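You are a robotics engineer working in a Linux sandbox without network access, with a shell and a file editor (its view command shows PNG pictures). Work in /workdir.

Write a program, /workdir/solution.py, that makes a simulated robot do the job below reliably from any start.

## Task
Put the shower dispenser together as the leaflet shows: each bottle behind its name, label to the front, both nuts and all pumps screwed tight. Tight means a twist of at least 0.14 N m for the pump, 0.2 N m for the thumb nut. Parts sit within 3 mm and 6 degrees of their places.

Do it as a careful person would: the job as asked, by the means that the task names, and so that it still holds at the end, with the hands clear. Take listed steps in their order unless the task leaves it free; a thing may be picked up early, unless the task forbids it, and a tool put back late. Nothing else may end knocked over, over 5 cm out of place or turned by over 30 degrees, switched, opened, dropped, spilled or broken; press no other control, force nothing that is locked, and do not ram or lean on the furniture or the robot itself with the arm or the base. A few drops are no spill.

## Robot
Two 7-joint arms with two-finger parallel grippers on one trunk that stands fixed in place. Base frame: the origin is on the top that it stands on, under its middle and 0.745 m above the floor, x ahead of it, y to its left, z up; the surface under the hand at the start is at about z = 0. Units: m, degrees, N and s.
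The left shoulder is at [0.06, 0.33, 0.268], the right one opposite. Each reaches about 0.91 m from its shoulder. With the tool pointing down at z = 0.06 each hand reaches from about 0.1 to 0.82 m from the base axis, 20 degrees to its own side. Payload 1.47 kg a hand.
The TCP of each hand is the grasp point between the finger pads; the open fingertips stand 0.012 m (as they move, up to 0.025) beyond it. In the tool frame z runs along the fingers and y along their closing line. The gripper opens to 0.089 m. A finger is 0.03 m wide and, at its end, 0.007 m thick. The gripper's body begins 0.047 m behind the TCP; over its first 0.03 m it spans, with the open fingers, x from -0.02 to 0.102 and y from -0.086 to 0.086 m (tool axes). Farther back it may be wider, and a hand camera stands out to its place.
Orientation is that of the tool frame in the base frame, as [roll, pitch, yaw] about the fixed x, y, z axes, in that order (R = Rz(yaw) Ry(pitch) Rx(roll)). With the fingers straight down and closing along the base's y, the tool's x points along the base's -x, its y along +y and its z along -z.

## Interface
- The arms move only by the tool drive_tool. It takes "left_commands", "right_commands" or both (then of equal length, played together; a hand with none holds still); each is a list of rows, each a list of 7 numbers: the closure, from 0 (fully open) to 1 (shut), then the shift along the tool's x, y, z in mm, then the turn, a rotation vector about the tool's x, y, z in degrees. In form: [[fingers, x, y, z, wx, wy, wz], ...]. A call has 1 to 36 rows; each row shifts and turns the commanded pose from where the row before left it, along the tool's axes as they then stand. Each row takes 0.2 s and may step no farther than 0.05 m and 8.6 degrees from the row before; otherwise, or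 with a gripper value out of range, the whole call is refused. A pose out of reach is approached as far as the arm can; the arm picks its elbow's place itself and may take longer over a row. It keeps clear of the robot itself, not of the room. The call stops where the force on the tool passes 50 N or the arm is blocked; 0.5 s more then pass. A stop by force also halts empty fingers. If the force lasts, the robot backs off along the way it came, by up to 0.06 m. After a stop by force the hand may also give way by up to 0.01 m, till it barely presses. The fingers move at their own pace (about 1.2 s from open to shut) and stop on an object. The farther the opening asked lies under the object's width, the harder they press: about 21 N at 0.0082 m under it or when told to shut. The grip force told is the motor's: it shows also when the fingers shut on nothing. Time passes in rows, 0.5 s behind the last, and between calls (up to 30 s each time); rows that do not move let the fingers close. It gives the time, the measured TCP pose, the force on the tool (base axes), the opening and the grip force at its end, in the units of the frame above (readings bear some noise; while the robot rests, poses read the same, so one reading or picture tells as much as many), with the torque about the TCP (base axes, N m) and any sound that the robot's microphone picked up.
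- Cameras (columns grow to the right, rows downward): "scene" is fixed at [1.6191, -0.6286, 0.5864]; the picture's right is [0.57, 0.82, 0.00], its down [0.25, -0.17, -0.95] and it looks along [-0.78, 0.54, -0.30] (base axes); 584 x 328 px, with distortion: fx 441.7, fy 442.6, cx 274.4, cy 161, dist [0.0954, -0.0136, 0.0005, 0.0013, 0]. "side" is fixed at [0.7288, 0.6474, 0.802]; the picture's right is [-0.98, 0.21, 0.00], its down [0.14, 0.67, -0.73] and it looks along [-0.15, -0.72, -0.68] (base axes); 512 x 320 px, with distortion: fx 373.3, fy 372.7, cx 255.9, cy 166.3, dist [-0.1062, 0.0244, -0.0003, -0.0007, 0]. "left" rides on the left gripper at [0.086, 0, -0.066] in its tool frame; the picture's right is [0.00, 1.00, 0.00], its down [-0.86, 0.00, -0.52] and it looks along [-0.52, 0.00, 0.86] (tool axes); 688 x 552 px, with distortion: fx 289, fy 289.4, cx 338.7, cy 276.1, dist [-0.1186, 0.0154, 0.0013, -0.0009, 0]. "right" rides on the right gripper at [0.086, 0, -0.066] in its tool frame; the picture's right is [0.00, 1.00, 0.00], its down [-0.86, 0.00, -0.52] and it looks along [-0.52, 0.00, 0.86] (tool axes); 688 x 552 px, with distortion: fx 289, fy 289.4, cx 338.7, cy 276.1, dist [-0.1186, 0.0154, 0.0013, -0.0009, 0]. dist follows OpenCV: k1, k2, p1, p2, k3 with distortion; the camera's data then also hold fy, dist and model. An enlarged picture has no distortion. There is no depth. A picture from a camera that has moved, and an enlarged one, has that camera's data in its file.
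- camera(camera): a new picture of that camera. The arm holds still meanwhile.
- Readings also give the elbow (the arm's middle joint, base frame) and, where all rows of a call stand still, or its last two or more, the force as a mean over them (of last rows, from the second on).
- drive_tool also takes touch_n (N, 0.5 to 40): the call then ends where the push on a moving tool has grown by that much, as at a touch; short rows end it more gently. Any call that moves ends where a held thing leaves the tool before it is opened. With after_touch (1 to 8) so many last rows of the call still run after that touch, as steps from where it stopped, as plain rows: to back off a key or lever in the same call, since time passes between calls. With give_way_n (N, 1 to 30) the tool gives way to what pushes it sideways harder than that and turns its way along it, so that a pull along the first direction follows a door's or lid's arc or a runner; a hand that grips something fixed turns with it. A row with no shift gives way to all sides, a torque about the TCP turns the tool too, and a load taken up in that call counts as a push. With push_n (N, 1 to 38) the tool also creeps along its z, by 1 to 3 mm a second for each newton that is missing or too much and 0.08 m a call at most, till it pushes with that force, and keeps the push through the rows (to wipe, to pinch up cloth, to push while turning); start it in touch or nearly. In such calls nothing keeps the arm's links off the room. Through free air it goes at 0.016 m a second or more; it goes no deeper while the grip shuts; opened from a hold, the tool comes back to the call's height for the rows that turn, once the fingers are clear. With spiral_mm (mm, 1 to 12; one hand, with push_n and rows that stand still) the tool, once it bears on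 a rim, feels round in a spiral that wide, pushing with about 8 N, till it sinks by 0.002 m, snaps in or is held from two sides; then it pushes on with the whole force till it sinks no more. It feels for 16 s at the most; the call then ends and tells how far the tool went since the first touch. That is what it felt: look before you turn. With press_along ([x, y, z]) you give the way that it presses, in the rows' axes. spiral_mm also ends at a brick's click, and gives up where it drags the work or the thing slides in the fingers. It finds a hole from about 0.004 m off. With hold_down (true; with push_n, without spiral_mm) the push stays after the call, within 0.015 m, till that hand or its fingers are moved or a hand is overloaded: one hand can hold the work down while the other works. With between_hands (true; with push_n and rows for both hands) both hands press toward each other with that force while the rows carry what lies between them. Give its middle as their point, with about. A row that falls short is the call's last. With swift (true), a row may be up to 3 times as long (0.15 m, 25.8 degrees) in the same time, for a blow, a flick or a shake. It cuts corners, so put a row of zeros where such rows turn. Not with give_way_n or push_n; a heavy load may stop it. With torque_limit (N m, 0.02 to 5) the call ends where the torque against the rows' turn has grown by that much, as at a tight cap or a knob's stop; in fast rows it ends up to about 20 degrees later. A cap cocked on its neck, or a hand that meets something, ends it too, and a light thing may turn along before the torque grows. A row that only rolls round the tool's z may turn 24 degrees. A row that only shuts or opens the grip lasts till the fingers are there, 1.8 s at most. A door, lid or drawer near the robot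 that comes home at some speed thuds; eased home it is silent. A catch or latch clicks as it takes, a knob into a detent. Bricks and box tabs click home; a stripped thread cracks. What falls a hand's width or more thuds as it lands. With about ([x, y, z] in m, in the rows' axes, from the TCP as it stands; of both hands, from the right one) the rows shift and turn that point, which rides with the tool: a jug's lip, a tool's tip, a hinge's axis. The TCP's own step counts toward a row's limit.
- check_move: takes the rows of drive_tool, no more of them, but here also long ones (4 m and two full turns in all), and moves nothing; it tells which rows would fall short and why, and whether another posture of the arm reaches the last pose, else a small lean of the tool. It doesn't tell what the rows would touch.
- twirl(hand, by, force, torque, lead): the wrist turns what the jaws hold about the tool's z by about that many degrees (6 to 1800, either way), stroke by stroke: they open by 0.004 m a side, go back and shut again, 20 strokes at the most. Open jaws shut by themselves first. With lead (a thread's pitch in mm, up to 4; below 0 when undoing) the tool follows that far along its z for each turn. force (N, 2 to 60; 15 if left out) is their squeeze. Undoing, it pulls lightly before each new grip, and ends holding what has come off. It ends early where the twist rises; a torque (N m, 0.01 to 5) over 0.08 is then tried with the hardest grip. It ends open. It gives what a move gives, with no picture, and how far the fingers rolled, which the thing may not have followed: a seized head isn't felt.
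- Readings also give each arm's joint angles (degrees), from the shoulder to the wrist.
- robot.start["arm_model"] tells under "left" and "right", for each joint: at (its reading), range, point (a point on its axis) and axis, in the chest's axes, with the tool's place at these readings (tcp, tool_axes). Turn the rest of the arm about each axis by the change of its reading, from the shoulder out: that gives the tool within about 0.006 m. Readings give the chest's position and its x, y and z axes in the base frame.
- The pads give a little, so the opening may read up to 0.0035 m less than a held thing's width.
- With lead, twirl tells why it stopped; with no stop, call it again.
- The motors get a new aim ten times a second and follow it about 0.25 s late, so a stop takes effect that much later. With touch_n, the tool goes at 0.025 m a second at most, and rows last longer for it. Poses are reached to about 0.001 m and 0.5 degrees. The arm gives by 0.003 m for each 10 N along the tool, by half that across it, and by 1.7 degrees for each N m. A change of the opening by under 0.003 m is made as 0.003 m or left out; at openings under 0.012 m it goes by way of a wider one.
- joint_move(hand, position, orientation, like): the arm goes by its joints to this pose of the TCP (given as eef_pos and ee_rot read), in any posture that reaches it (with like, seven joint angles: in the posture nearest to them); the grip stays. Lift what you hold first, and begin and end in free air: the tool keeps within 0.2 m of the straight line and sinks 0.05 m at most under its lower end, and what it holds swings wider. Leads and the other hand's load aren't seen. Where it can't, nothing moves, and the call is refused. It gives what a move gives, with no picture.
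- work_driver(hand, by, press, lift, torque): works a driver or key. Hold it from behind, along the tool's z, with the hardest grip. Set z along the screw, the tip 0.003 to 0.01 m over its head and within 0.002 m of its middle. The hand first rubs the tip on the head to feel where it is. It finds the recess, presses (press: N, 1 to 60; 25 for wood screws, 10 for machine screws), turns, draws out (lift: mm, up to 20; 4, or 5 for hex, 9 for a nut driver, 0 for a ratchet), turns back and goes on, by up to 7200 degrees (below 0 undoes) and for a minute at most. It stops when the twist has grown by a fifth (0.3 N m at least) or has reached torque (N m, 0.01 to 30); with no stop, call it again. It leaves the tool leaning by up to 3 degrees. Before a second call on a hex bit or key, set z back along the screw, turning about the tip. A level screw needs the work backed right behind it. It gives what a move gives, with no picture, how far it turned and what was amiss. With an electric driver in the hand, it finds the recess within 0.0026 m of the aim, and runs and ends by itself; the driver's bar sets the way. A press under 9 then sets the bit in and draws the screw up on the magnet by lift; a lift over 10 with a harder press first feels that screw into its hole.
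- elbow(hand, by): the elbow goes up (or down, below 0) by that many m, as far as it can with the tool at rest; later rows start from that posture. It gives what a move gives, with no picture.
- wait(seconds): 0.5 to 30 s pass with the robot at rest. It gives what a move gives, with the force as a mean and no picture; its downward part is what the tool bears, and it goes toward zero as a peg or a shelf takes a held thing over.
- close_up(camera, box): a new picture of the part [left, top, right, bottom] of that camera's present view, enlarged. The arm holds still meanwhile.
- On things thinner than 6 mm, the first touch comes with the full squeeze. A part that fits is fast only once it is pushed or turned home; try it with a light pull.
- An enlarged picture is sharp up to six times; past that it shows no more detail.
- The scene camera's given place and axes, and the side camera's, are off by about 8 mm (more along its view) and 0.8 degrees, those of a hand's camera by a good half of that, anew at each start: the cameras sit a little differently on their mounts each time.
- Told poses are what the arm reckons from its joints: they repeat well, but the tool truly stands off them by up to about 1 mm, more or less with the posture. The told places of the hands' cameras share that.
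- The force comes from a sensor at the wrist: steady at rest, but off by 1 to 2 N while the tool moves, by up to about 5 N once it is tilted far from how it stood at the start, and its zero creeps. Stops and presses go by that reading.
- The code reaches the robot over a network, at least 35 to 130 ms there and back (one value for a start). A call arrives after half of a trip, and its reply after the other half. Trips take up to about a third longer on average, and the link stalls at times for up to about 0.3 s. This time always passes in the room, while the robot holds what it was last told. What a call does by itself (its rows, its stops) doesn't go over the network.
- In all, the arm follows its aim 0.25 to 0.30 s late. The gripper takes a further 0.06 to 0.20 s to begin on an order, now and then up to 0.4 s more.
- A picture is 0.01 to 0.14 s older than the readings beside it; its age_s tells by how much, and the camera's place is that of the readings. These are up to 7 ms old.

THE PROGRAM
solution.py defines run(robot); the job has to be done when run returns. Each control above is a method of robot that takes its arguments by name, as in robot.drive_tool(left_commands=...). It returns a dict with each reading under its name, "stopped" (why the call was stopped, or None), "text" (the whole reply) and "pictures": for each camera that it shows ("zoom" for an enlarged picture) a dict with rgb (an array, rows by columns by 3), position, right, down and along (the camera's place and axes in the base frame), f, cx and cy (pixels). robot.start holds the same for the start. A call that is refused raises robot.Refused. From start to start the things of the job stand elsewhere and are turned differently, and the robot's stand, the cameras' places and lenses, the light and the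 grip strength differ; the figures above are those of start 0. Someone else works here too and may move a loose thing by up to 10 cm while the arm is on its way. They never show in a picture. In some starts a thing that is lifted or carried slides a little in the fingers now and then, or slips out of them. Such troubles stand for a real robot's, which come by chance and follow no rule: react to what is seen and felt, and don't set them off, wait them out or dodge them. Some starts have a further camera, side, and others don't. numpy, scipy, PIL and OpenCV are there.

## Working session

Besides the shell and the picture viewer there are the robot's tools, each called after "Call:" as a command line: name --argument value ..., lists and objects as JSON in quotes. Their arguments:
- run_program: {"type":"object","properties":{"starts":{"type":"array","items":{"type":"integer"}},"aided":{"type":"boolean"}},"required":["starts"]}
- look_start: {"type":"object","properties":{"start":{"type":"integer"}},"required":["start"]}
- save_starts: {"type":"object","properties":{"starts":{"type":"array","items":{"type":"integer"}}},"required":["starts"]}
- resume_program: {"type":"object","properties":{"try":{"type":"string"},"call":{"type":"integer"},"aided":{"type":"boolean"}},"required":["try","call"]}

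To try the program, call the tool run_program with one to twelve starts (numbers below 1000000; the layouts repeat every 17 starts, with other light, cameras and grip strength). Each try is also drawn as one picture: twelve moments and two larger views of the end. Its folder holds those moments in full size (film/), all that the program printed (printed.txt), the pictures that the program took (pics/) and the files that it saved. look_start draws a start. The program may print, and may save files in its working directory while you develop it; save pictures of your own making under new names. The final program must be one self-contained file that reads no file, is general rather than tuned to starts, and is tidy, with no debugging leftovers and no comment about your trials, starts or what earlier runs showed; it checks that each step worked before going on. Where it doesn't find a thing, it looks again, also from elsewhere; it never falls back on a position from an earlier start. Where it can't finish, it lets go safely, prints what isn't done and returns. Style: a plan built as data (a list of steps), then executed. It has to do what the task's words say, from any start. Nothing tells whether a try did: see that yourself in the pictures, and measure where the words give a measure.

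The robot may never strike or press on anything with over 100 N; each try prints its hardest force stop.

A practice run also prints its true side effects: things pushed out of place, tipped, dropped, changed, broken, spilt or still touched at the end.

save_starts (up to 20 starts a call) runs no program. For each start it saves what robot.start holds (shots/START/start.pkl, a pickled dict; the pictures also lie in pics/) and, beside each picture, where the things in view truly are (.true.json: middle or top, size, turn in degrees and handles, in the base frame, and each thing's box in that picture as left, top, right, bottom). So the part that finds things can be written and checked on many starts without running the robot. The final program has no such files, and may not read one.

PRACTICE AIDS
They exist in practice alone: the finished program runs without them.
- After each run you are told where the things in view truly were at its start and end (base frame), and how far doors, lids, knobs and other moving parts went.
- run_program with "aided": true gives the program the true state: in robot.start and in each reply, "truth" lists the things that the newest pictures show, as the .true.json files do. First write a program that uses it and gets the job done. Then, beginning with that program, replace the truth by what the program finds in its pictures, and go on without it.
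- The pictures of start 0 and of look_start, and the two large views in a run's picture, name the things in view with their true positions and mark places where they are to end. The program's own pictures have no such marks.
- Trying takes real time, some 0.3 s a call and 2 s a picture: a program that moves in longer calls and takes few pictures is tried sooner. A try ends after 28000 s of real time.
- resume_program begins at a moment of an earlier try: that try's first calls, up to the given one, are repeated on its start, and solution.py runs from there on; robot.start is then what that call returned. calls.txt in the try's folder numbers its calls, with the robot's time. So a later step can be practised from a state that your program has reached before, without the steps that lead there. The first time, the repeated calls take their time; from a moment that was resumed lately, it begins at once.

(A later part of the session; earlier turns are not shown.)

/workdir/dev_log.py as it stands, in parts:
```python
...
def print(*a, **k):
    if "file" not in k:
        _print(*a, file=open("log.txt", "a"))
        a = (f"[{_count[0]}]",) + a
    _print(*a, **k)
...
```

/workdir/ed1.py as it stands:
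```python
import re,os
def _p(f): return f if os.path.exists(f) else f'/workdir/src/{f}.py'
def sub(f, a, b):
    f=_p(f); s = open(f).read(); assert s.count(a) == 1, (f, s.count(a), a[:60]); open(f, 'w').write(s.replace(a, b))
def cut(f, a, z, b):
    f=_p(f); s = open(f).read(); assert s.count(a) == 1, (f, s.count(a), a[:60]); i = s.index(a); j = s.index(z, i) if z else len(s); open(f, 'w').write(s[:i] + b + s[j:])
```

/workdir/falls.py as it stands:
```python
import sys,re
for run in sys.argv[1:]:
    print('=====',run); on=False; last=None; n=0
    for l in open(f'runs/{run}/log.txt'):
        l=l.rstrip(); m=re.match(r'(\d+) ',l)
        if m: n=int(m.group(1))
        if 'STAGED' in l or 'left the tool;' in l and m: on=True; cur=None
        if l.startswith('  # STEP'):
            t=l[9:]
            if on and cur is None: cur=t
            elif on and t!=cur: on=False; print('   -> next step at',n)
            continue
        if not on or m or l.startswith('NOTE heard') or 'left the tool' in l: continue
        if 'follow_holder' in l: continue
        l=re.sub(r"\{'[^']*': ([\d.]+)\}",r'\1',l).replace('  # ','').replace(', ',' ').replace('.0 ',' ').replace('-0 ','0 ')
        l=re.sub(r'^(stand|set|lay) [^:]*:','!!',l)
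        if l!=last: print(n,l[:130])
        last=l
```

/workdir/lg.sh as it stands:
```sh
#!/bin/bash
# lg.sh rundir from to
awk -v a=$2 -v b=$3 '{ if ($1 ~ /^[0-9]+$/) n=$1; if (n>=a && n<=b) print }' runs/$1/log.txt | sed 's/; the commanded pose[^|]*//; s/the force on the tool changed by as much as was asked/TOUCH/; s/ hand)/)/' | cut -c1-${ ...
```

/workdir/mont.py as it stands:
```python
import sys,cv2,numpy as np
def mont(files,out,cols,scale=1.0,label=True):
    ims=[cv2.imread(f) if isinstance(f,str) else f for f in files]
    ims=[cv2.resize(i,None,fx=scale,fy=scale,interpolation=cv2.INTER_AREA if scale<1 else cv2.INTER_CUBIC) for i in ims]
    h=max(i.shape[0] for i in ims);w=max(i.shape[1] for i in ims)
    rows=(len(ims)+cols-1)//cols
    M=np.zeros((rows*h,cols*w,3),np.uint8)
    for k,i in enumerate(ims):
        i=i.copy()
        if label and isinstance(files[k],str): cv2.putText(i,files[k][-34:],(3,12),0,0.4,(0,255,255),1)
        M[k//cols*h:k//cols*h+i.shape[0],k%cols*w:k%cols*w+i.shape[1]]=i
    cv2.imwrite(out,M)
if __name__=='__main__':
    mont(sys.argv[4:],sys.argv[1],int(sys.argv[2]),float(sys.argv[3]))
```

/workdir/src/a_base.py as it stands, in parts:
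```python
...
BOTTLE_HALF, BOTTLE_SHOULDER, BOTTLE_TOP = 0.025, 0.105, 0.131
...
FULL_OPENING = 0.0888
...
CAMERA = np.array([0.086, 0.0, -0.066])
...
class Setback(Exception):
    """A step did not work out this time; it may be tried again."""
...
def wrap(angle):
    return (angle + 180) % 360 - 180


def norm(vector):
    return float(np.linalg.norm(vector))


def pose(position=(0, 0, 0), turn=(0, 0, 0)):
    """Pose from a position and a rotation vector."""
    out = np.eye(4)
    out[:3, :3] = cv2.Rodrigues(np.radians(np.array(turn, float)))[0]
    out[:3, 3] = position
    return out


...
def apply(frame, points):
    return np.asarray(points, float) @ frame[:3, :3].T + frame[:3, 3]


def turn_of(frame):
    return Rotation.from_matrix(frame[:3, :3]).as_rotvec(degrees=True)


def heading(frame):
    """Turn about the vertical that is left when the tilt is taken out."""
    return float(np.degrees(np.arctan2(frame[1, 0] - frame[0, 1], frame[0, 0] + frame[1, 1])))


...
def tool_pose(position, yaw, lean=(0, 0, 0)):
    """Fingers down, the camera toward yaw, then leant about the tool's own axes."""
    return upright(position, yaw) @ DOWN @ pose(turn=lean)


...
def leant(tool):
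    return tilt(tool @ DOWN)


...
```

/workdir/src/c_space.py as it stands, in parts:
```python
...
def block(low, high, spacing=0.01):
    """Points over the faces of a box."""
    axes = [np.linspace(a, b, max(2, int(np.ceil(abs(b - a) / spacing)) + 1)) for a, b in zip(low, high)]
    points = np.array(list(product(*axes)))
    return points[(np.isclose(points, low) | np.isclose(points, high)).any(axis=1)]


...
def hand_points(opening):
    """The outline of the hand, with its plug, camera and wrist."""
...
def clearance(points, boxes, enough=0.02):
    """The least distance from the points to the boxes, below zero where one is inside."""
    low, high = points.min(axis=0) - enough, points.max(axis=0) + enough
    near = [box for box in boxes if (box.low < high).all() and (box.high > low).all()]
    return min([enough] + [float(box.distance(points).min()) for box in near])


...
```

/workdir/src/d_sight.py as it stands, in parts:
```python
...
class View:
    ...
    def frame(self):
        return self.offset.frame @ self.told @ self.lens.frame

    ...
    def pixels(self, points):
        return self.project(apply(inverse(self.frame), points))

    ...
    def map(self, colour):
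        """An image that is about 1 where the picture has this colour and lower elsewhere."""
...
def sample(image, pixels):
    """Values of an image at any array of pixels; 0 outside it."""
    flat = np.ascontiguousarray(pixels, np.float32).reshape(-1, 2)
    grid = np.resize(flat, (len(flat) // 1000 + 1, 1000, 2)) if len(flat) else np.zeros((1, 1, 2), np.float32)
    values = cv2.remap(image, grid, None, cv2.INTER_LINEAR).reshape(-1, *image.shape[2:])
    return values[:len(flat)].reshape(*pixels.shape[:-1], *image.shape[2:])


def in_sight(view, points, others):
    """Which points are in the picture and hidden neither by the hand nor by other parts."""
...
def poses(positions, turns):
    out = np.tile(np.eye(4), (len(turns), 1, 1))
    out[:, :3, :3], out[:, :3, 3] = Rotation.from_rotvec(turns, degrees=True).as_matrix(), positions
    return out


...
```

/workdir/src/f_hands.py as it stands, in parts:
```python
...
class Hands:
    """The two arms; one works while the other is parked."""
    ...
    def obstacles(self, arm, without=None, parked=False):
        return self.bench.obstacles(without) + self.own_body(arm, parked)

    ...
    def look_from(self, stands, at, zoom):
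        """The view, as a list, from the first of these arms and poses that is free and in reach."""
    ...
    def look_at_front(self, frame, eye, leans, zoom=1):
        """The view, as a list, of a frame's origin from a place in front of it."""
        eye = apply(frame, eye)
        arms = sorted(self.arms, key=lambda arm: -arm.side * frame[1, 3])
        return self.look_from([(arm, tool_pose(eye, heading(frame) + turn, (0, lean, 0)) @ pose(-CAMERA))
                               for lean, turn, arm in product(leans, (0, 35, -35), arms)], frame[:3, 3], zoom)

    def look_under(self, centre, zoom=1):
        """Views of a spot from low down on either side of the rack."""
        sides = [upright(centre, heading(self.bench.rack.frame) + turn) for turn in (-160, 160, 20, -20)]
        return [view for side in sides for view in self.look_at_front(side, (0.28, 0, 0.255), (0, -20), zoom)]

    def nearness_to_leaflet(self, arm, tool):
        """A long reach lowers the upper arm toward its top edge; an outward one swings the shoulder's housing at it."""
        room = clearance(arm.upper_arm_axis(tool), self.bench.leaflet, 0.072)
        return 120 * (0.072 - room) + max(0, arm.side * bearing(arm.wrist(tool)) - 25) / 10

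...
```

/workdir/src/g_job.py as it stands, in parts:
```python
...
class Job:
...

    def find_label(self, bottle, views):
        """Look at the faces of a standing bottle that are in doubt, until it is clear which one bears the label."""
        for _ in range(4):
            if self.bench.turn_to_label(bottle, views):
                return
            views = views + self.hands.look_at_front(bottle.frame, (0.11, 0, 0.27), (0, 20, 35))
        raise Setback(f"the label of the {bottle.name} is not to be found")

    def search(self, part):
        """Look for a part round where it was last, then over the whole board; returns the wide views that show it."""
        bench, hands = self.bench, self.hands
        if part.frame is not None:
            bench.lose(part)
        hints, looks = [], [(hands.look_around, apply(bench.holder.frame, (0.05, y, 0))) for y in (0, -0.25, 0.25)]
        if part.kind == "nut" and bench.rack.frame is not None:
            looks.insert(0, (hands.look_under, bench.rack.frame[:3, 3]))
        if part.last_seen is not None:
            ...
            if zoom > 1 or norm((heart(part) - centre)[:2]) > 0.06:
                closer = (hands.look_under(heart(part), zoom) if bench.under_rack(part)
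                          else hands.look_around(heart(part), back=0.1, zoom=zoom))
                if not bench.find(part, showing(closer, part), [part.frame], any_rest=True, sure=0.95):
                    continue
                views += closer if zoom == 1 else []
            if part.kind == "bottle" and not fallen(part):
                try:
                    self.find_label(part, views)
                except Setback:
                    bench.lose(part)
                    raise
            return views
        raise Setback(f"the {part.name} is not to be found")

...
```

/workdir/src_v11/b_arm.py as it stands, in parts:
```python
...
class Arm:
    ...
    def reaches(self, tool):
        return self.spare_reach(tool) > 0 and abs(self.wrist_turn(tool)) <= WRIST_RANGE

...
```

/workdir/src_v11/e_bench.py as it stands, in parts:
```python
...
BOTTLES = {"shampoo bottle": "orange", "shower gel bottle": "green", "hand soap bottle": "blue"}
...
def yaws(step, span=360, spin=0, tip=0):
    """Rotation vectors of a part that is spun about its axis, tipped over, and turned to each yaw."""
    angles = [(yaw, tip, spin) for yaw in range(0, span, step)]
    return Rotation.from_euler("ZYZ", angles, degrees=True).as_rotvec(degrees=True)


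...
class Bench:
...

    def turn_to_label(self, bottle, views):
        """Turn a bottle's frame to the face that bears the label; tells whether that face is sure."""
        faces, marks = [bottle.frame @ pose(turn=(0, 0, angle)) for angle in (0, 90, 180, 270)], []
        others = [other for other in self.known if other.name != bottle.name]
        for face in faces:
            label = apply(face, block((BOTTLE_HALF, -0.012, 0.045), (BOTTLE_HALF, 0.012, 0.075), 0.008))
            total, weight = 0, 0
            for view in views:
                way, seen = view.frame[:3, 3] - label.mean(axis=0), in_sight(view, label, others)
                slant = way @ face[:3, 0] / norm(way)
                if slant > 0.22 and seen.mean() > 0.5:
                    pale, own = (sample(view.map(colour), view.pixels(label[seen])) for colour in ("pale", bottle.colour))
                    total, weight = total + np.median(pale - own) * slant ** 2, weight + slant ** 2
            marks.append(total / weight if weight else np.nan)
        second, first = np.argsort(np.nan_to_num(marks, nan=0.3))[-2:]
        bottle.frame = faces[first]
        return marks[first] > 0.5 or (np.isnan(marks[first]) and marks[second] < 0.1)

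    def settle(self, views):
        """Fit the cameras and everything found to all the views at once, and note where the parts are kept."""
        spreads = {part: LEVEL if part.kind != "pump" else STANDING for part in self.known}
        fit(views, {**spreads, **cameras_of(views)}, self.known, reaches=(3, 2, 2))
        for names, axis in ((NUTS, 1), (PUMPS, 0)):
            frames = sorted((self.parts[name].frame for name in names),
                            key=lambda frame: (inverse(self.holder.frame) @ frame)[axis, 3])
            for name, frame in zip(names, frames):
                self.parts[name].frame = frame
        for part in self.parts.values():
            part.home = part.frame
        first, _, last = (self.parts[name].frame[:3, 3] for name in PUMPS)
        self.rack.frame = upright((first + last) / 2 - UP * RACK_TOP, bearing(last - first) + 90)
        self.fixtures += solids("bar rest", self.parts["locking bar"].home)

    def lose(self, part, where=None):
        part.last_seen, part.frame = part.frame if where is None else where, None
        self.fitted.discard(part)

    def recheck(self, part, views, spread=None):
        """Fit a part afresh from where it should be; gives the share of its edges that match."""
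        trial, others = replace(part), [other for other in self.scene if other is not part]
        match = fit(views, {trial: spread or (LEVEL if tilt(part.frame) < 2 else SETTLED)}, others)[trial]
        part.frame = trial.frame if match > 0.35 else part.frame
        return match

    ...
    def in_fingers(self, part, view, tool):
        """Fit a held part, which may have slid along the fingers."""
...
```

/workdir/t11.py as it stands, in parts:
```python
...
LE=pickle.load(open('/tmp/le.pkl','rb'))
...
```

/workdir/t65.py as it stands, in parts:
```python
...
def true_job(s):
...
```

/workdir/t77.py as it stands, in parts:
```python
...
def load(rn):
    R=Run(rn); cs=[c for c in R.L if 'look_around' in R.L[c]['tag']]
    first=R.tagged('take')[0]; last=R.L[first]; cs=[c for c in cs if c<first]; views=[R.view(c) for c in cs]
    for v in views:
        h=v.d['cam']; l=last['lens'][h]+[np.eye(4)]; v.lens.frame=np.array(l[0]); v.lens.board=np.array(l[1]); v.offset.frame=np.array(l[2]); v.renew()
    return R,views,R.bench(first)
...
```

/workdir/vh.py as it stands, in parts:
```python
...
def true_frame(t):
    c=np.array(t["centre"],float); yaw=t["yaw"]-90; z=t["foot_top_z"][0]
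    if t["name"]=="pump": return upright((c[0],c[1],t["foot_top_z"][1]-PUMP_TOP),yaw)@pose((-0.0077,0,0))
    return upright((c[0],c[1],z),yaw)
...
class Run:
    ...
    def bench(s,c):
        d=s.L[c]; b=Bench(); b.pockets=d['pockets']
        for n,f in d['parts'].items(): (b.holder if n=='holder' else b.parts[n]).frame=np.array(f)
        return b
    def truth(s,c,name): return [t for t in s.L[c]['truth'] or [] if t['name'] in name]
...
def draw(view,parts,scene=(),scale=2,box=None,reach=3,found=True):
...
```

```bash
cd /workdir && python3 - <<'E'
import pickle,numpy as np,collections
rows=pickle.load(open('/tmp/marks.pkl','rb'))
np.set_printoptions(precision=3,suppress=True,linewidth=200)
D=collections.defaultdict(list)
for r in rows: D[r[0],r[1]].append(r)
rng=np.random.default_rng(0)
def new(rs):
    e=np.zeros(4)
    for r in rs: e[r[2]]+=np.clip(r[5]-.3,-.5,.5)*(r[4]-.18)
    e+=rng.normal(size=4)*1e-6; s,f=np.argsort(e)[-2:]; return f,e[f]-e[s]
def old(rs):
    m=[np.average([r[5] for r in rs if r[2]==k],weights=[r[4]**2 for r in rs if r[2]==k]) if any(r[2]==k for r in rs) else np.nan for k in range(4)]
    s,f=np.argsort(np.nan_to_num(m,nan=.3))[-2:]; return f,float(m[f]>.5 or (np.isnan(m[f]) and m[s]<.1))
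for col in ('orange','green','blue'):
    A=[new(rs) for k,rs in D.items() if k[1]==col]
    print(col,'all views: wrong',sum(f!=0 for f,m in A),'margins',np.sort([m for f,m in A])[[0,1,2,4,8,16,40]])
    for name,fn in (('old',old),('new',new)):
        A=[]
        for k,rs in D.items():
            if k[1]!=col: continue
            n=max(r[3] for r in rs)+1
            for _ in range(100):
                pick=set(rng.choice(n,4,replace=False)); A.append(fn([r for r in rs if r[3] in pick]))
        A=np.array(A); w=A[A[:,0]!=0,1]
        print('   4 random views',name,'sure',(A[:,1]>.12).mean(),'wrong&sure',(w>.12).sum(),'of',len(A),'max wrong margin',w.max() if len(w) else None)
E
```

```text
orange all views: wrong 0 margins [0.038 0.06  0.065 0.097 0.102 0.142 0.174]
   4 random views old sure 0.5664705882352942 wrong&sure 0 of 8500 max wrong margin 0.0
   4 random views new sure 0.11188235294117647 wrong&sure 0 of 8500 max wrong margin 4.807600805323178e-06
green all views: wrong 0 margins [0.189 0.25  0.252 0.295 0.307 0.321 0.344]
   4 random views old sure 0.6578823529411765 wrong&sure 0 of 8500 max wrong margin 0.0
   4 random views new sure 0.36364705882352943 wrong&sure 0 of 8500 max wrong margin 4.513166420051067e-06
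blue all views: wrong 0 margins [0.036 0.039 0.047 0.063 0.086 0.094 0.101]
   4 random views old sure 0.3654117647058824 wrong&sure 210 of 8500 max wrong margin 1.0
   4 random views new sure 0.216 wrong&sure 0 of 8500 max wrong margin 0.07429837443247944
```

```bash
cd /workdir && python3 - <<'E'
from ed1 import *
cut('e_bench','    def turn_to_label','    def settle','''    def turn_to_label(self, bottle, views):
        """Turn a bottle's frame to the face that most likely bears the label; gives that face's lead, and the faces
        by likelihood. Grazing views count for little, as the glossy faces then mirror their surroundings."""
        faces, evidence = bottle.frame @ poses(np.zeros(3), yaws(90)), np.zeros(4)
        others = [other for other in self.known if other.name != bottle.name]
        for (index, face), view in product(enumerate(faces), views):
            label = apply(face, block((BOTTLE_HALF, -0.012, 0.045), (BOTTLE_HALF, 0.012, 0.075), 0.008))
            way, seen = view.frame[:3, 3] - label.mean(axis=0), in_sight(view, label, others)
            slant = way @ face[:3, 0] / norm(way)
            if slant > 0.22 and seen.mean() > 0.5:
                pale, own = (sample(view.map(colour), view.pixels(label[seen])) for colour in ("pale", bottle.colour))
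                evidence[index] += np.clip(np.median(pale - own) - 0.3, -0.7, 0.7) * (slant - 0.18)
        order = np.argsort(-evidence, kind="stable")
        bottle.frame = faces[order[0]]
        return evidence[order[0]] - evidence[order[1]], faces[order]

''')
cut('g_job','    def find_label','    def search','''    def find_label(self, bottle, views):
        """Look at the faces of a standing bottle, the likeliest first, until it is clear which one bears the label."""
        lead, faces = self.bench.turn_to_label(bottle, views)
        for face in faces:
            if lead < 0.1:
                views = views + self.hands.look_at_front(face, (0.11, 0, 0.27), (0, 20, 35))
                lead, _ = self.bench.turn_to_label(bottle, views)
        if lead < 0.02:
            self.bench.lose(bottle)
            raise Setback(f"the label of the {bottle.name} is not to be found")

''')
sub('g_job','''                try:
                    self.find_label(part, views)
                except Setback:
                    bench.lose(part)
                    raise
''','''                self.find_label(part, views)
''')
sub('f_hands','''        return self.look_from([(arm, tool_pose(eye, heading(frame) + turn, (0, lean, 0)) @ pose(-CAMERA))
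                               for lean, turn, arm in product(leans, (0, 35, -35), arms)], frame[:3, 3], zoom)
''','''        stands = [(arm, tool_pose(eye, heading(frame) + turn, (0, lean, 0)) @ pose(-CAMERA))
                  for lean, turn, arm in product(leans, (0, 35, -35), arms)]
        return self.look_from([stand for stand in stands if self.nearness_to_leaflet(*stand) < 2], frame[:3, 3], zoom)
''')
E
cat > t99.py <<'E'
from t65 import *
def fake(self,stands,at,zoom):
    for arm,tool in stands:
        if arm.reaches(tool) and clearance(apply(tool,hand_points(FULL_OPENING)),self.obstacles(arm,parked=True))>.012:
            return [f"{arm.name[0]}{leant(tool):.0f}"+(f"!{self.nearness_to_leaflet(arm,tool):.1f}" if self.nearness_to_leaflet(arm,tool)>.05 else '')]
    return []
Hands.look_from=fake
for s in range(17):
    J=true_job(s); B=J.bench; H=J.hands
    print(s,*[','.join((H.look_at_front(B.parts[n].frame@pose(turn=(0,0,a)),(.11,0,.27),(0,20,35)) or ['-'])[0] for a in (0,90,180,270)) for n in BOTTLES],'|',H.look_at_front(B.holder.frame,(0.22,0,0.3),(0,20,-20)),H.look_under(B.rack.frame[:3,3]))
E
SRC=src_v11 python3 t99.py > /tmp/a; python3 t99.py > /tmp/b; cat /tmp/b; diff /tmp/a /tmp/b | grep '<'
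```

```text
0 r0,r0,r0,r0 r0,r0,l0,r0 r0,r0,r0,r0 | ['r0'] ['l0', 'l0', 'l0', 'l0']
1 r0,r0,l0,r0 r0,r0,r0,r0 r0,r0,r0,r0 | ['l0'] ['l0', 'l0', 'l0', 'l0']
2 r0,r0,r0,r0 r0,r0,r0,r0 r0,r0,r0,r0 | ['l0'] ['l0', 'l0', 'l0', 'l0']
3 r0,r0,r0,r0 r0,r0,r0,r0 r0,r0,r0,r0 | ['r0'] ['l0', 'l0', 'l0', 'l0']
4 r0,r0,r0,r0 r0,r0,l0,r0 r0,r0,r0,r0 | ['r0'] ['l0', 'l0', 'l0', 'l0']
5 r0,r0,r0,r0 r0,r0,r0,r0 r0,r0,r0,r0 | ['l0'] ['l0', 'l0', 'l0', 'l0']
6 r0,r0,r0,l0 r0,r0,-,l0 r0,r0,r0,r0 | ['l0'] ['l0', 'l0', 'l0']
7 r0,r0,r0,r0 r0,r0,l0,r0 r0,r0,r0,r0 | ['l0'] ['l0', 'l0', 'l0', 'l0']
8 r0,r0,r0,r0 r0,r0,l0,r0 r0,r0,r0,r0 | ['r0'] ['l0', 'l0', 'l0', 'l0']
9 r0,r0,l0,r0 r0,r0,r0,r0 r0,r0,r20,r0 | ['l0'] ['l0', 'l0', 'l0', 'l0']
10 r0,r0,r0,r0 r0,r0,l0,r0 r0,r0,r0,r0 | ['r0'] ['l0', 'l0', 'l0', 'l0']
11 r0,r0,r0,r0 r0,r0,l0,r0 r0,r0,r0,r0 | ['l0'] ['l0', 'l0', 'l0', 'l0']
12 r0,r0,r0,r0 r0,r0,r0,l0 r0,r0,r0,r0 | ['l0'] ['l0', 'l0', 'l0']
13 r0,r0,r0,r0 r0,r0,l0,r0 r0,r0,r0,r0 | ['r0'] ['l0', 'l0', 'l0', 'l0']
14 r0,r0,r0,r0 r0,r0,l0,r0 r0,r0,r0,r0 | ['r0'] ['l0', 'l0', 'l0', 'l0']
15 r0,r0,r0,r0 r0,r0,-,r0 r20,r0,r0,r20 | ['r0'] ['l0', 'l0', 'r0', 'l0']
16 r0,r0,r0,r0 r0,r0,l0,r0 r0,r0,r0,r0 | ['r0'] ['l0', 'l0', 'l0', 'l0']
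```

```bash
cd /workdir && python3 falls.py 051_start43 | awk '$1<=262' | cut -c1-110; ./lg.sh 051_start43 160 170 200
```

```text
112 STAGED FALL of locking bar [0.478 0.018 0.19]
125 find locking bar True 0.1 ('at' [58.8 1.6 6.4 -0.3 18.2 -0.2])
125 recheck thumb nut 2 0.83 0.83 [0.5 0.1 -0.1 0 0 0.4]
132 recheck locking bar 0.99 0.99 [0 -0.1 0.5 0.1 0.1 0.3]
138 in_fingers locking bar None 0.59 [2.9 -3.4 -25.9 -11.8 0.7 -1.2]
156 find locking bar True 0.99 ('at' [140.5 0.8 10.8 0 0 179.3])
160 recheck locking bar 0.98 0.98 [-0.6 -1.8 0.3 0 0 0.2]
166 in_fingers locking bar None 0.92 [0.5 -0.4 0.5 0.2 0.3 0.0]
171 in_fingers locking bar None 0.94 [-0.2 0.2 -0.2 0.1 0 -0.0]
176 in_fingers locking bar None 0.93 [-0.1 -0.2 0.2 0.6 0.1 0.1]
180 !! the locking bar does not go down on its seat
183 in_fingers locking bar None 0.93 [0.1 0.4 0.4 0.2 0.2 0.0]
199 find locking bar True 0.99 ('at' [140.8 0.7 11.3 0 0 -0.7])
199 recheck thumb nut 1 0.93 0.93 [0.8 0.8 -0.1 0 0 0.6]
203 recheck locking bar 0.99 0.99 [0.4 1.8 -0.3 0 0 0.2]
209 in_fingers locking bar None 0.94 [-0.3 0.8 0.7 -0.3 -0.2 0.2]
214 in_fingers locking bar None 0.93 [0.1 -0.2 0.2 0.1 -0.1 0.1]
219 in_fingers locking bar None 0.94 [-0.1 0.1 0 -0.1 -0.1 -0.0]
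223 !! the locking bar does not go down on its seat
226 in_fingers locking bar None 0.93 [-0.2 -0.2 0.2 -0.6 -0.2 0.0]
242 find locking bar True 0.99 ('at' [141.2 0.2 11.4 0 0 -0.6])
242 recheck thumb nut 1 0.9 0.9 [0.1 0 -0.1 0 0 0.1]
246 recheck locking bar 0.99 0.99 [0.4 2.1 0 0 0 0.2]
252 in_fingers locking bar None 0.93 [-0.2 0.6 0.5 -0.2 -0.3 0.3]
257 in_fingers locking bar None 0.93 [-0.2 -0.5 -0.2 -0.2 -0.1 -0.0]
262 in_fingers locking bar None 0.92 [0.1 0.2 0 -0.2 -0.1 0.0]
   -> next step at 268
   -> next step at 412
   -> next step at 524
160 camera left take<fit_part
  # recheck locking bar 0.98 {'locking bar': 0.98} [-0.6, -1.8, 0.3, -0.0, -0.0, 0.2]
161 314 l drive 2  [0.6054, 0.0199, 0.1081] [180.0, 0.0, -90.6] F [0.1, 0.3, -0.5] M [-0.05, 0.02, 0.0] op 0.0559 0.1 j [29, 1, -1, -61] 
162 318 l drive 15 {'touch_n': 5.0} [0.6053, 0.0201, 0.0381] [180.0, 0.0, -90.6] F [0.4, 0.4, -0.5] M [-0.07, 0.06, 0.0] op 0.0559 0.0 j [29, 1, -1, -60] 
163 320 l drive 1  [0.6053, 0.0202, 0.0383] [-179.9, 0.0, -90.7] F [0.5, 0.0, -0.2] M [0.03, 0.04, -0.03] op 0.0441 27.4 j [29, 1, -1, -60] 
164 321 l drive 4  [0.6048, 0.0202, 0.0679] [180.0, 0.0, -90.6] F [0.2, 0.1, -2.1] M [-0.03, 0.02, 0.0] op 0.0437 27.8 j [29, 1, -1, -60] 
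165 324 l drive 12  [0.4638, 0.0167, 0.1883] [-180.0, 0.3, -90.2] F [0.3, 0.1, -2.2] M [-0.02, 0.04, 0.0] op 0.0437 27.0 j [32, 6, -2, -51] 
166 camera left look_at_load<seat
  # in_fingers locking bar None {'locking bar': 0.92} [0.5, -0.4, 0.5, 0.2, 0.3, 0.0]
  # follow_holder holder None {'holder': 0.0} [0.0, 0.0, -0.0, -0.0, 0.0, -0.0]
167 325 l drive 2  [0.464, 0.0176, 0.1753] [-180.0, 0.3, -90.1] F [-0.1, 0.2, -1.8] M [-0.03, -0.01, 0.0] op 0.0437 27.7 j [32, 6, -2, -51] 
168 327 l drive 13 {'touch_n': 3.0} [0.4648, 0.0165, 0.1696] [-180.0, 0.4, -90.2] F [0.3, 0.1, -1.9] M [-0.02, 0.04, 0.0] op 0.0437 27.4 j [32, 6, -2, -51] stopped in row 5 (left): TOUCH
169 344 l drive 3 {'push_n': 4.0, 'spiral_mm': 2.0, 'press_along': [0.01, -0.0, 1.0]} [0.4641, 0.0171, 0.1692] [179.8, 0.1, -90.5] F [0.7, -0.5, 2.1] M [-0.24, -0.06, 0.04] op 0.0437 27.5 j [31, 7, -2
170 345 l drive 4  [0.4636, 0.0174, 0.1934] [179.8, 0.4, -90.6] F [0.3, 0.3, -2.2] M [-0.05, 0.04, 0.0] op 0.0437 27.4 j [31, 7, -2, -52] 
```

```bash
cd /workdir && grep -E "calibrate|recheck (thumb|pump)|in_fingers thumb" runs/051_start43/log.txt | head -14 | cut -c1-120; for f in runs/04[2-9]*/log.txt runs/05*/log.txt; do echo -n "$(echo $f | cut -c6-18 | sed 's/start//;s/\/.*//') "; grep -m1 "recheck locking bar" $f | sed 's/.*} //' | cut -d, -f1-3 | tr -d '\n'; grep -m1 "in_fingers locking bar" $f | sed 's/.*} //' | cut -d, -f1-3| tr -d '\n'; echo -n " n=$(grep -c "spiral_mm': 2.0" $f);  "; done | fold -w 200
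cat > t100.py <<'E'
from t39 import *
from mont import mont
R=Run('051_start43'); ims=[]
for c in (160,166):
    B=R.bench(c); p=B.parts['locking bar']; v=R.view(c)
    B.recheck(p,[v]) if c==160 else B.in_fingers(p,v,v.tool)
    print(err(p.frame,true_frame(R.truth(c,'locking bar')[0])),R.truth(c,'locking bar')[0]['centre'],np.round(p.frame[:3,3],4).tolist())
    ims.append(draw(v,[p]+[B.parts[n] for n in BOTTLES]+[B.holder],B.known,1,None,found=False))
for h in ('left','right'): print(h,err(np.array(R.L[160]['lens'][h][0]),np.eye(4)),np.array(R.L[160]['lens'][h][2])[:3,3]*1000)
mont(ims,'v/u.png',2)
E
echo; python3 t100.py
```

```text
  # calibrate holder True {'holder': 0.92} [-5.4, 5.6, -0.0, 0.0, -0.0, 179.7]
  # recheck thumb nut 2 0.83 {'thumb nut 2': 0.83} [0.5, 0.1, -0.1, -0.0, -0.0, 0.4]
  # recheck thumb nut 1 0.93 {'thumb nut 1': 0.93} [0.8, 0.8, -0.1, -0.0, -0.0, 0.6]
  # recheck thumb nut 1 0.9 {'thumb nut 1': 0.9} [0.1, -0.0, -0.1, -0.0, -0.0, 0.1]
  # recheck thumb nut 1 0.94 {'thumb nut 1': 0.94} [-1.3, 1.6, -0.1, -0.0, -0.0, -0.8]
  # in_fingers thumb nut 1 None {'thumb nut 1': 0.06} [-0.4, -0.1, -0.2, -0.4, -0.4, -0.0]
  # recheck thumb nut 1 0.94 {'thumb nut 1': 0.94} [-0.2, -0.5, -0.8, -0.0, -0.0, 0.0]
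  # recheck thumb nut 2 0.89 {'thumb nut 2': 0.89} [0.5, 2.6, -0.1, -0.0, 0.0, -0.3]
  # in_fingers thumb nut 2 None {'thumb nut 2': 0.05} [-0.6, 1.2, -0.5, -0.7, -0.0, -0.0]
  # recheck thumb nut 2 0.87 {'thumb nut 2': 0.87} [0.5, -0.0, -0.5, -0.0, 0.0, 0.0]
  # recheck pump 1 0.71 {'pump 1': 0.71} [0.4, -1.1, 0.0, -0.0, -0.0, 0.5]
  # recheck pump 1 0.66 {'pump 1': 0.66} [0.1, 0.0, 0.5, 0.1, 0.1, 0.1]
  # recheck pump 1 0.84 {'pump 1': 0.84} [0.8, -0.5, 0.1, 0.0, -0.0, -1.7]
  # recheck pump 1 0.86 {'pump 1': 0.86} [1.0, 0.6, -0.3, -0.0, 0.0, -1.0]
042_55 [0.6, -0.7, -0.1[0.1, 0.6, 0.4 n=0;  042_56 [-0.3, -0.5, 0.3[0.4, -0.4, 0.3 n=0;  042_57 [-0.4, -0.1, 0.0[-0.4, -0.2, 0.3 n=0;  042_58 [-0.0, 0.5, 0.2[-0.1, 0.1, 0.4 n=0;  042_59 [1.7, -1.4, -1
.0[0.4, -0.9, -0.9 n=1;  042_60 [-1.4, -1.2, -1.2[0.4, -1.1, -0.1 n=1;  042_61 [1.1, -1.9, -0.6[-0.0, -0.8, 0.3 n=1;  042_62 [-0.5, -0.2, 0.1[0.5, 0.3, 0.4 n=0;  043_63 [-0.8, 0.7, 0.3[-0.6, 0.2, -0.3
 n=0;  043_64 [-0.0, -0.4, 0.1[0.4, 0.1, 0.4 n=0;  043_66 [-0.0, -0.0, -0.1[-0.6, 0.1, -0.5 n=0;  043_67 [0.1, 0.3, 0.1[0.9, 0.2, 0.4 n=0;  043_69 [-0.4, -0.2, 0.7[0.8, 0.9, 0.5 n=0;  043_71 [-0.1, -1
.2, 0.5 n=0;  043_77 [-0.7, -0.3, 0.5 n=0;  043_78 [-0.5, -0.5, 0.1[-0.2, -0.2, 0.2 n=1;  044_63 [-0.3, 0.6, 0.3[0.0, 0.0, 0.0 n=0;  044_66  n=0;  044_67 [0.2, 0.4, -0.0[0.0, 0.0, 0.0 n=0;  044_71 [-0
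.0, -0.9, -0.0[0.0, 0.0, 0.0 n=0;  044_77 [0.4, -0.3, 0.1[-0.0, 0.0, 0.0 n=0;  044_8 [-0.3, -0.4, 0.5[0.0, 0.0, 0.0 n=0;  045_102  n=0;  045_103  n=0;  045_104 [0.1, 0.6, 0.1[-0.4, -0.4, 0.2 n=0;  045
_107 [-0.7, -0.6, 0.7[-0.4, -0.1, -0.2 n=0;  045_108 [0.8, 1.4, 0.5[-0.9, -0.6, 0.6 n=0;  045_109  n=0;  045_115 [0.1, -0.3, 0.2[0.1, 0.1, 0.1 n=0;  045_116  n=0;  046_108 [0.4, -0.6, 0.0[-1.1, 0.8, 0
.0 n=1;  046_109 [0.0, -0.4, 0.5[0.5, 0.3, -0.2 n=0;  046_110 [0.7, -0.0, 0.4[0.0, -0.1, -0.2 n=0;  046_111 [-0.0, 0.0, 0.4[-0.7, -0.3, 0.3 n=0;  046_112 [0.4, -0.3, 0.5[0.0, 0.2, 0.4 n=0;  046_113 [0
.2, -0.6, 0.2[0.5, 0.2, 0.3 n=0;  046_114 [-0.6, -0.4, 0.6[-0.9, 0.1, 0.6 n=0;  046_60 [0.5, 2.1, -0.0[-0.1, -0.4, -0.1 n=2;  047_86 [0.4, 0.6, -0.1[-0.3, -0.3, -4.1 n=0;  047_87 [-0.6, -0.7, 0.5[-0.4
, -0.5, 0.3 n=0;  047_90 [0.1, -0.1, 0.5[-0.3, 0.7, 0.3 n=0;  047_91 [-0.3, 0.6, 0.3[-0.5, 0.1, 0.5 n=0;  047_95  n=0;  047_96 [-0.2, 0.2, 0.5[0.8, 0.1, 0.3 n=0;  047_97 [-0.4, 0.1, 0.2[-0.4, 0.5, 0.7
 n=0;  047_99 [0.4, 0.0, 0.2[0.1, -0.6, -0.1 n=0;  048_114 [-0.6, -0.0, 0.5[-0.6, -0.5, 0.4 n=0;  048_122 [-0.1, 0.0, 0.2[0.5, 0.5, 0.4 n=0;  048_125 [0.1, 0.1, 0.5[-0.9, -0.7, -1.4 n=0;  048_128 [0.4
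, -0.2, 0.3[0.5, 0.3, 0.2 n=0;  048_129 [0.2, -0.6, 0.1[0.2, -0.4, 0.2 n=0;  048_131 [-0.3, 0.2, 0.0[-0.7, 0.4, 0.2 n=0;  048_134 [-0.1, 0.2, 0.2[-0.6, 0.1, 0.5 n=1;  048_97 [-0.4, 0.4, 0.2[-0.6, 0.2,
 0.3 n=0;  049_11 [0.1, -0.0, 0.4[-0.8, 0.2, 0.6 n=0;  049_122 [-0.1, -0.2, -0.2[-0.5, -0.0, 0.7 n=0;  049_131 [-0.2, 0.1, 0.0[-0.2, 0.5, 0.2 n=0;  049_29 [-0.8, 0.8, 0.1[-0.3, 0.0, 0.5 n=0;  049_48 [
-0.7, 0.6, -0.0[-0.2, -0.0, -0.2 n=0;  049_56 [0.5, 0.1, 0.5[0.4, 0.7, 0.7 n=0;  050_38 [-0.8, 0.4, 0.5[-0.6, -0.4, 0.4 n=0;  050_39 [0.1, 0.3, 0.3[-0.0, 0.1, 0.1 n=0;  050_41 [0.3, -0.1, 0.2[0.0, 0.0
, 0.0 n=0;  050_42 [-0.5, 1.0, 0.4[-0.0, 0.0, 0.0 n=0;  050_44 [-0.2, -0.1, 0.6[-0.0, -0.4, 0.3 n=0;  050_65 [-0.1, 0.4, 0.4[-0.5, 0.5, 0.3 n=0;  050_74 [-0.7, 0.5, 0.2[-0.1, -0.2, 0.4 n=0;  050_83 [-
0.4, 0.1, 0.2[-0.1, 0.2, 0.4 n=0;  051_43 [-0.6, -2.6, -0.4[2.9, -3.4, -25.9 n=9;  051_45 [-0.6, 0.4, 0.0[-0.2, 0.4, -0.2 n=0;  051_65  n=0;  051_68 [0.3, -0.2, 0.6[-4.8, 0.6, 15.7 n=0;  051_74 [-0.5,
 0.7, 0.0[0.1, -0.4, 0.7 n=0;  051_83 [-0.4, 0.3, 0.3[-0.5, -0.6, 0.0 n=0;  
[  0.2   0.7  -1.3  -0.    0.  179.4] [0.605, 0.02, 0.024] [0.6052, 0.0207, 0.0197]
[ -0.5   0.7   0.3  -0.4  -0.1 179.9] [0.464, 0.017, 0.174] [0.4635, 0.0177, 0.1703]
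left [-5.8  1.3 -2.1  0.1  0.5 -0.3] [0.3 1.2 0. ]
right [-3.4  3.9  4.8  0.  -0.2  0.1] [-0.3 -1.2 -0. ]
```

View /workdir/v/u.png

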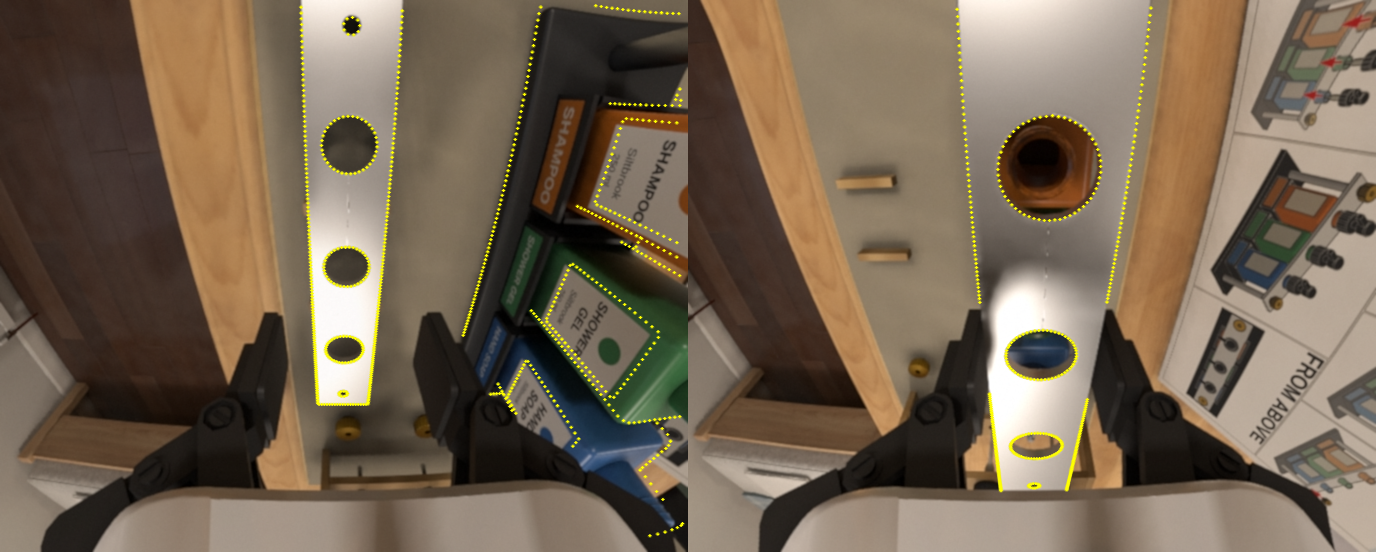

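```bash
cd /workdir && cat > t101.py <<'E'
from t39 import *
for run in sys.argv[1:]:
    R=Run(run); T=LE[int(run.split('start')[1])%17][0]; last=None; print(run)
    for c,d in R.L.items():
        if 'holder' not in d['parts']: continue
        f=np.array(d['parts']['holder']); e=np.r_[(f-T)[:3,3]*1000,wrap(heading(f)-heading(T))]
        if (last is None or np.abs(e-last).max()>.3) and c<330: print(' ',c,prev if last is not None else '',e,*[np.r_[np.array(d['lens'][h][0])[:3,3]*1000,turn_of(np.array(d['lens'][h][0])),np.array(d['lens'][h][2])[:2,3]*1000] for h in ('left','right') if c<70]); last=e
        prev=d['cam']+' '+d['tag'][:14]
E
python3 t101.py 051_start43 046_start60; ./lg.sh 051_start43 1 56 150 | grep -v " drive " | cut -c1-110 | grep -v camera | head -40
```

```text
051_start43
  5  [  -5.8    4.     0.1 -179.7] [0. 0. 0. 0. 0. 0. 0. 0.] [0. 0. 0. 0. 0. 0. 0. 0.]
  31 left look_from<look [-0.4 -1.6  0.1  0. ] [-7.   1.1 -3.4  0.   0.7 -0.3  0.1  1. ] [-2.9  4.3  4.1  0.1 -0.2 -0.  -0.2 -0.9]
  71 right look_at_load<s [-0.4 -1.6 -0.3 -0.1]
  84 right look_at_load<s [-1.  -1.5 -0.4 -0.1]
  272 left check<fit_part [-0.5 -1.  -0.4 -0.2]
  283 left look_at_load<s [-0.7  1.2 -0.4 -0.3]
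  287 left check<fit_part [-1.   0.7 -0.4 -0.4]
  299 left look_at_load<s [-0.7 -0.5 -0.4 -0.2]
  303 left check<fit_part [-1.2 -0.6 -0.4 -0.2]
046_start60
  4  [-6.5 -0.7 -0.1  0.7] [0. 0. 0. 0. 0. 0. 0. 0.] [0. 0. 0. 0. 0. 0. 0. 0.]
  23 left look_from<look [ 0.3 -0.7 -0.2 -0. ] [-2.   3.5  0.8 -0.4  0.2  0.3 -0.8  0.9] [ 4.   4.7 -5.4  0.2 -0.7  0.3  0.7 -0.9]
  55 right look_at_load<s [-0.3 -1.1 -0.6 -0.1] [-0.3  0.5  0.6 -0.8 -0.   0.3 -0.7  1. ] [ 3.2  5.2 -5.1  0.3 -0.6  0.4  0.7 -1. ]
  83 right look_at_load<s [-0.6 -1.2 -0.7  0. ]
  110 left check<fit_part [ 0.4 -0.6 -0.7 -0.1]
  121 left look_at_load<s [ 0.5  1.  -0.7 -0.1]
  176 right check<screw [ 0.3 -0.7 -0.7 -0. ]
  188 left look_at_load<s [ 0.5  0.2 -0.7 -0. ]
  190 left check<fit_part [ 0.1 -0.2 -0.6  0. ]
  245 left check<screw [ 0.5 -0.  -0.6  0.1]
  255 left look_at_load<s [ 0.  -0.  -0.6 -0. ]
  265 left check<fit_part [ 0.5  0.3 -0.6  0. ]
  297 left check<screw [ 0.3 -0.4 -0.7  0. ]
  307 left look_at_load<s [-0.  -0.4 -0.7 -0. ]
2 5 l joint 0  [0.2798, 0.2999, 0.4201] [-179.9, -0.1, -7.6] F [0.0, 0.0, -0.3] M [-0.01, -0.01, -0.01] op 0.0
4 7 r joint 0  [0.4397, -0.1026, 0.3202] [-179.7, -0.1, 165.8] F [-0.1, 0.5, 0.1] M [-0.07, -0.01, 0.0] op 0.0
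7 11 r joint 0  [0.4622, 0.0338, 0.3193] [179.9, -0.2, 86.9] F [-0.2, 0.0, -0.1] M [0.01, -0.03, 0.0] op 0.088
10 14 r joint 0  [0.4788, -0.1097, 0.3205] [-180.0, 0.1, -17.3] F [0.2, 0.0, 0.1] M [0.01, 0.03, 0.01] op 0.08
13 18 r joint 0  [0.4555, -0.0059, 0.3202] [-179.9, -0.1, -95.7] F [-0.2, 0.0, 0.7] M [0.0, -0.02, 0.01] op 0.
16 22 r joint 0  [0.3, -0.4203, 0.4001] [-179.8, -0.1, -20.4] F [0.1, 0.0, 0.3] M [0.0, 0.01, 0.0] op 0.0889 0
18 27 l joint 0  [0.4538, 0.0529, 0.3197] [179.9, -0.1, 100.0] F [0.2, 0.1, 0.1] M [-0.03, 0.04, -0.01] op 0.0
21 31 l joint 0  [0.4784, 0.1592, 0.3205] [179.8, -0.1, 22.7] F [-0.1, 0.1, 0.0] M [-0.02, -0.02, 0.0] op 0.08
24 34 l joint 0  [0.4638, 0.0141, 0.3193] [-179.9, -0.1, -83.0] F [-0.2, 0.1, -0.5] M [-0.02, -0.03, 0.0] op 0
27 38 l joint 0  [0.44, 0.1489, 0.3198] [-180.0, -0.2, -160.4] F [-0.1, 0.0, -0.2] M [-0.01, -0.02, 0.0] op 0.
  # calibrate holder True {'holder': 0.92} [-5.4, 5.6, -0.0, 0.0, -0.0, 179.7]
  # STEP find the parts
  # find pump 1 True {'pump 1': 0.01} ('at', [-29.9, 271.0, 111.2, 0.0, -0.0, 89.5])
  # find pump 2 True {'pump 2': 0.02} ('at', [45.3, 271.0, 111.3, 0.0, -0.0, 89.6])
  # find pump 3 False {'pump 3': 0.03} None
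30 59 l joint 0  [0.4174, 0.2442, 0.3198] [179.9, -0.1, -148.6] F [0.1, 0.1, -0.3] M [-0.02, 0.01, 0.0] op 0.0
33 62 l joint 0  [0.5163, 0.2342, 0.32] [179.9, 0.3, -56.7] F [0.1, 0.2, -0.1] M [-0.03, 0.01, 0.0] op 0.0889 
36 66 l joint 0  [0.5264, 0.3326, 0.3201] [-179.9, 0.0, 45.6] F [-0.3, -0.1, -0.1] M [0.01, -0.04, 0.0] op 0.0
39 69 l joint 0  [0.4274, 0.3423, 0.3197] [179.9, 0.0, 137.1] F [0.0, 0.3, -0.4] M [-0.05, -0.01, 0.0] op 0.08
  # find pump 1 True {'pump 1': 0.76} ('at', [45.7, 270.6, 111.8, 0.0, -0.0, 89.5])
  # find pump 2 True {'pump 2': 0.91} ('at', [-29.3, 271.1, 112.0, 0.0, -0.0, 89.7])
  # find pump 3 True {'pump 3': 0.07} ('at', [120.8, 270.4, 112.7, 0.0, -0.0, 89.4])
  # find shampoo bottle True {'shampoo bottle': 0.78} ('at', [45.5, -258.0, 0.5, 0.0, 0.0, -83.3])
  # find shower gel bottle True {'shower gel bottle': 0.41} ('at', [-44.8, -200.2, 0.3, 0.0, 0.0, -7.7])
  # find hand soap bottle True {'hand soap bottle': 0.83} ('at', [135.2, -316.1, 0.3, 0.0, 0.0, -85.8])
42 88 l joint 0  [0.2794, 0.2989, 0.42] [-179.9, -0.2, -7.6] F [-0.5, -0.2, -0.5] M [0.03, -0.05, -0.01] op 0.
44 92 r joint 0  [0.4514, -0.1999, 0.3197] [179.8, 0.1, 153.2] F [0.1, -0.1, 0.2] M [0.01, 0.01, 0.0] op 0.088
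47 96 r joint 0  [0.549, -0.1801, 0.32] [179.9, 0.1, 61.7] F [-0.4, 0.2, 0.2] M [-0.03, -0.06, 0.01] op 0.0889
50 100 r joint 0  [0.5686, -0.2779, 0.3198] [180.0, 0.2, -39.3] F [-0.3, -0.1, 0.1] M [0.01, -0.04, 0.0] op 0.
53 104 r joint 0  [0.471, -0.2973, 0.3199] [-179.7, 0.0, -130.4] F [-0.1, 0.0, 0.5] M [0.0, -0.01, 0.01] op 0.
  # find shampoo bottle True {'shampoo bottle': 0.86} ('at', [45.6, -257.6, -0.9, 0.0, 0.0, 5.3])
  # find shower gel bottle True {'shower gel bottle': 0.18} ('at', [-44.9, -199.5, -1.3, 0.0, 0.0, -8.6])
  # find hand soap bottle True {'hand soap bottle': 0.91} ('at', [136.0, -315.9, -0.9, 0.0, 0.0, -86.1])
56 111 r joint 0  [0.6022, -0.3203, 0.3193] [179.8, 0.1, -86.0] F [-0.3, 0.1, 0.1] M [-0.03, -0.04, 0.01] op 0
```

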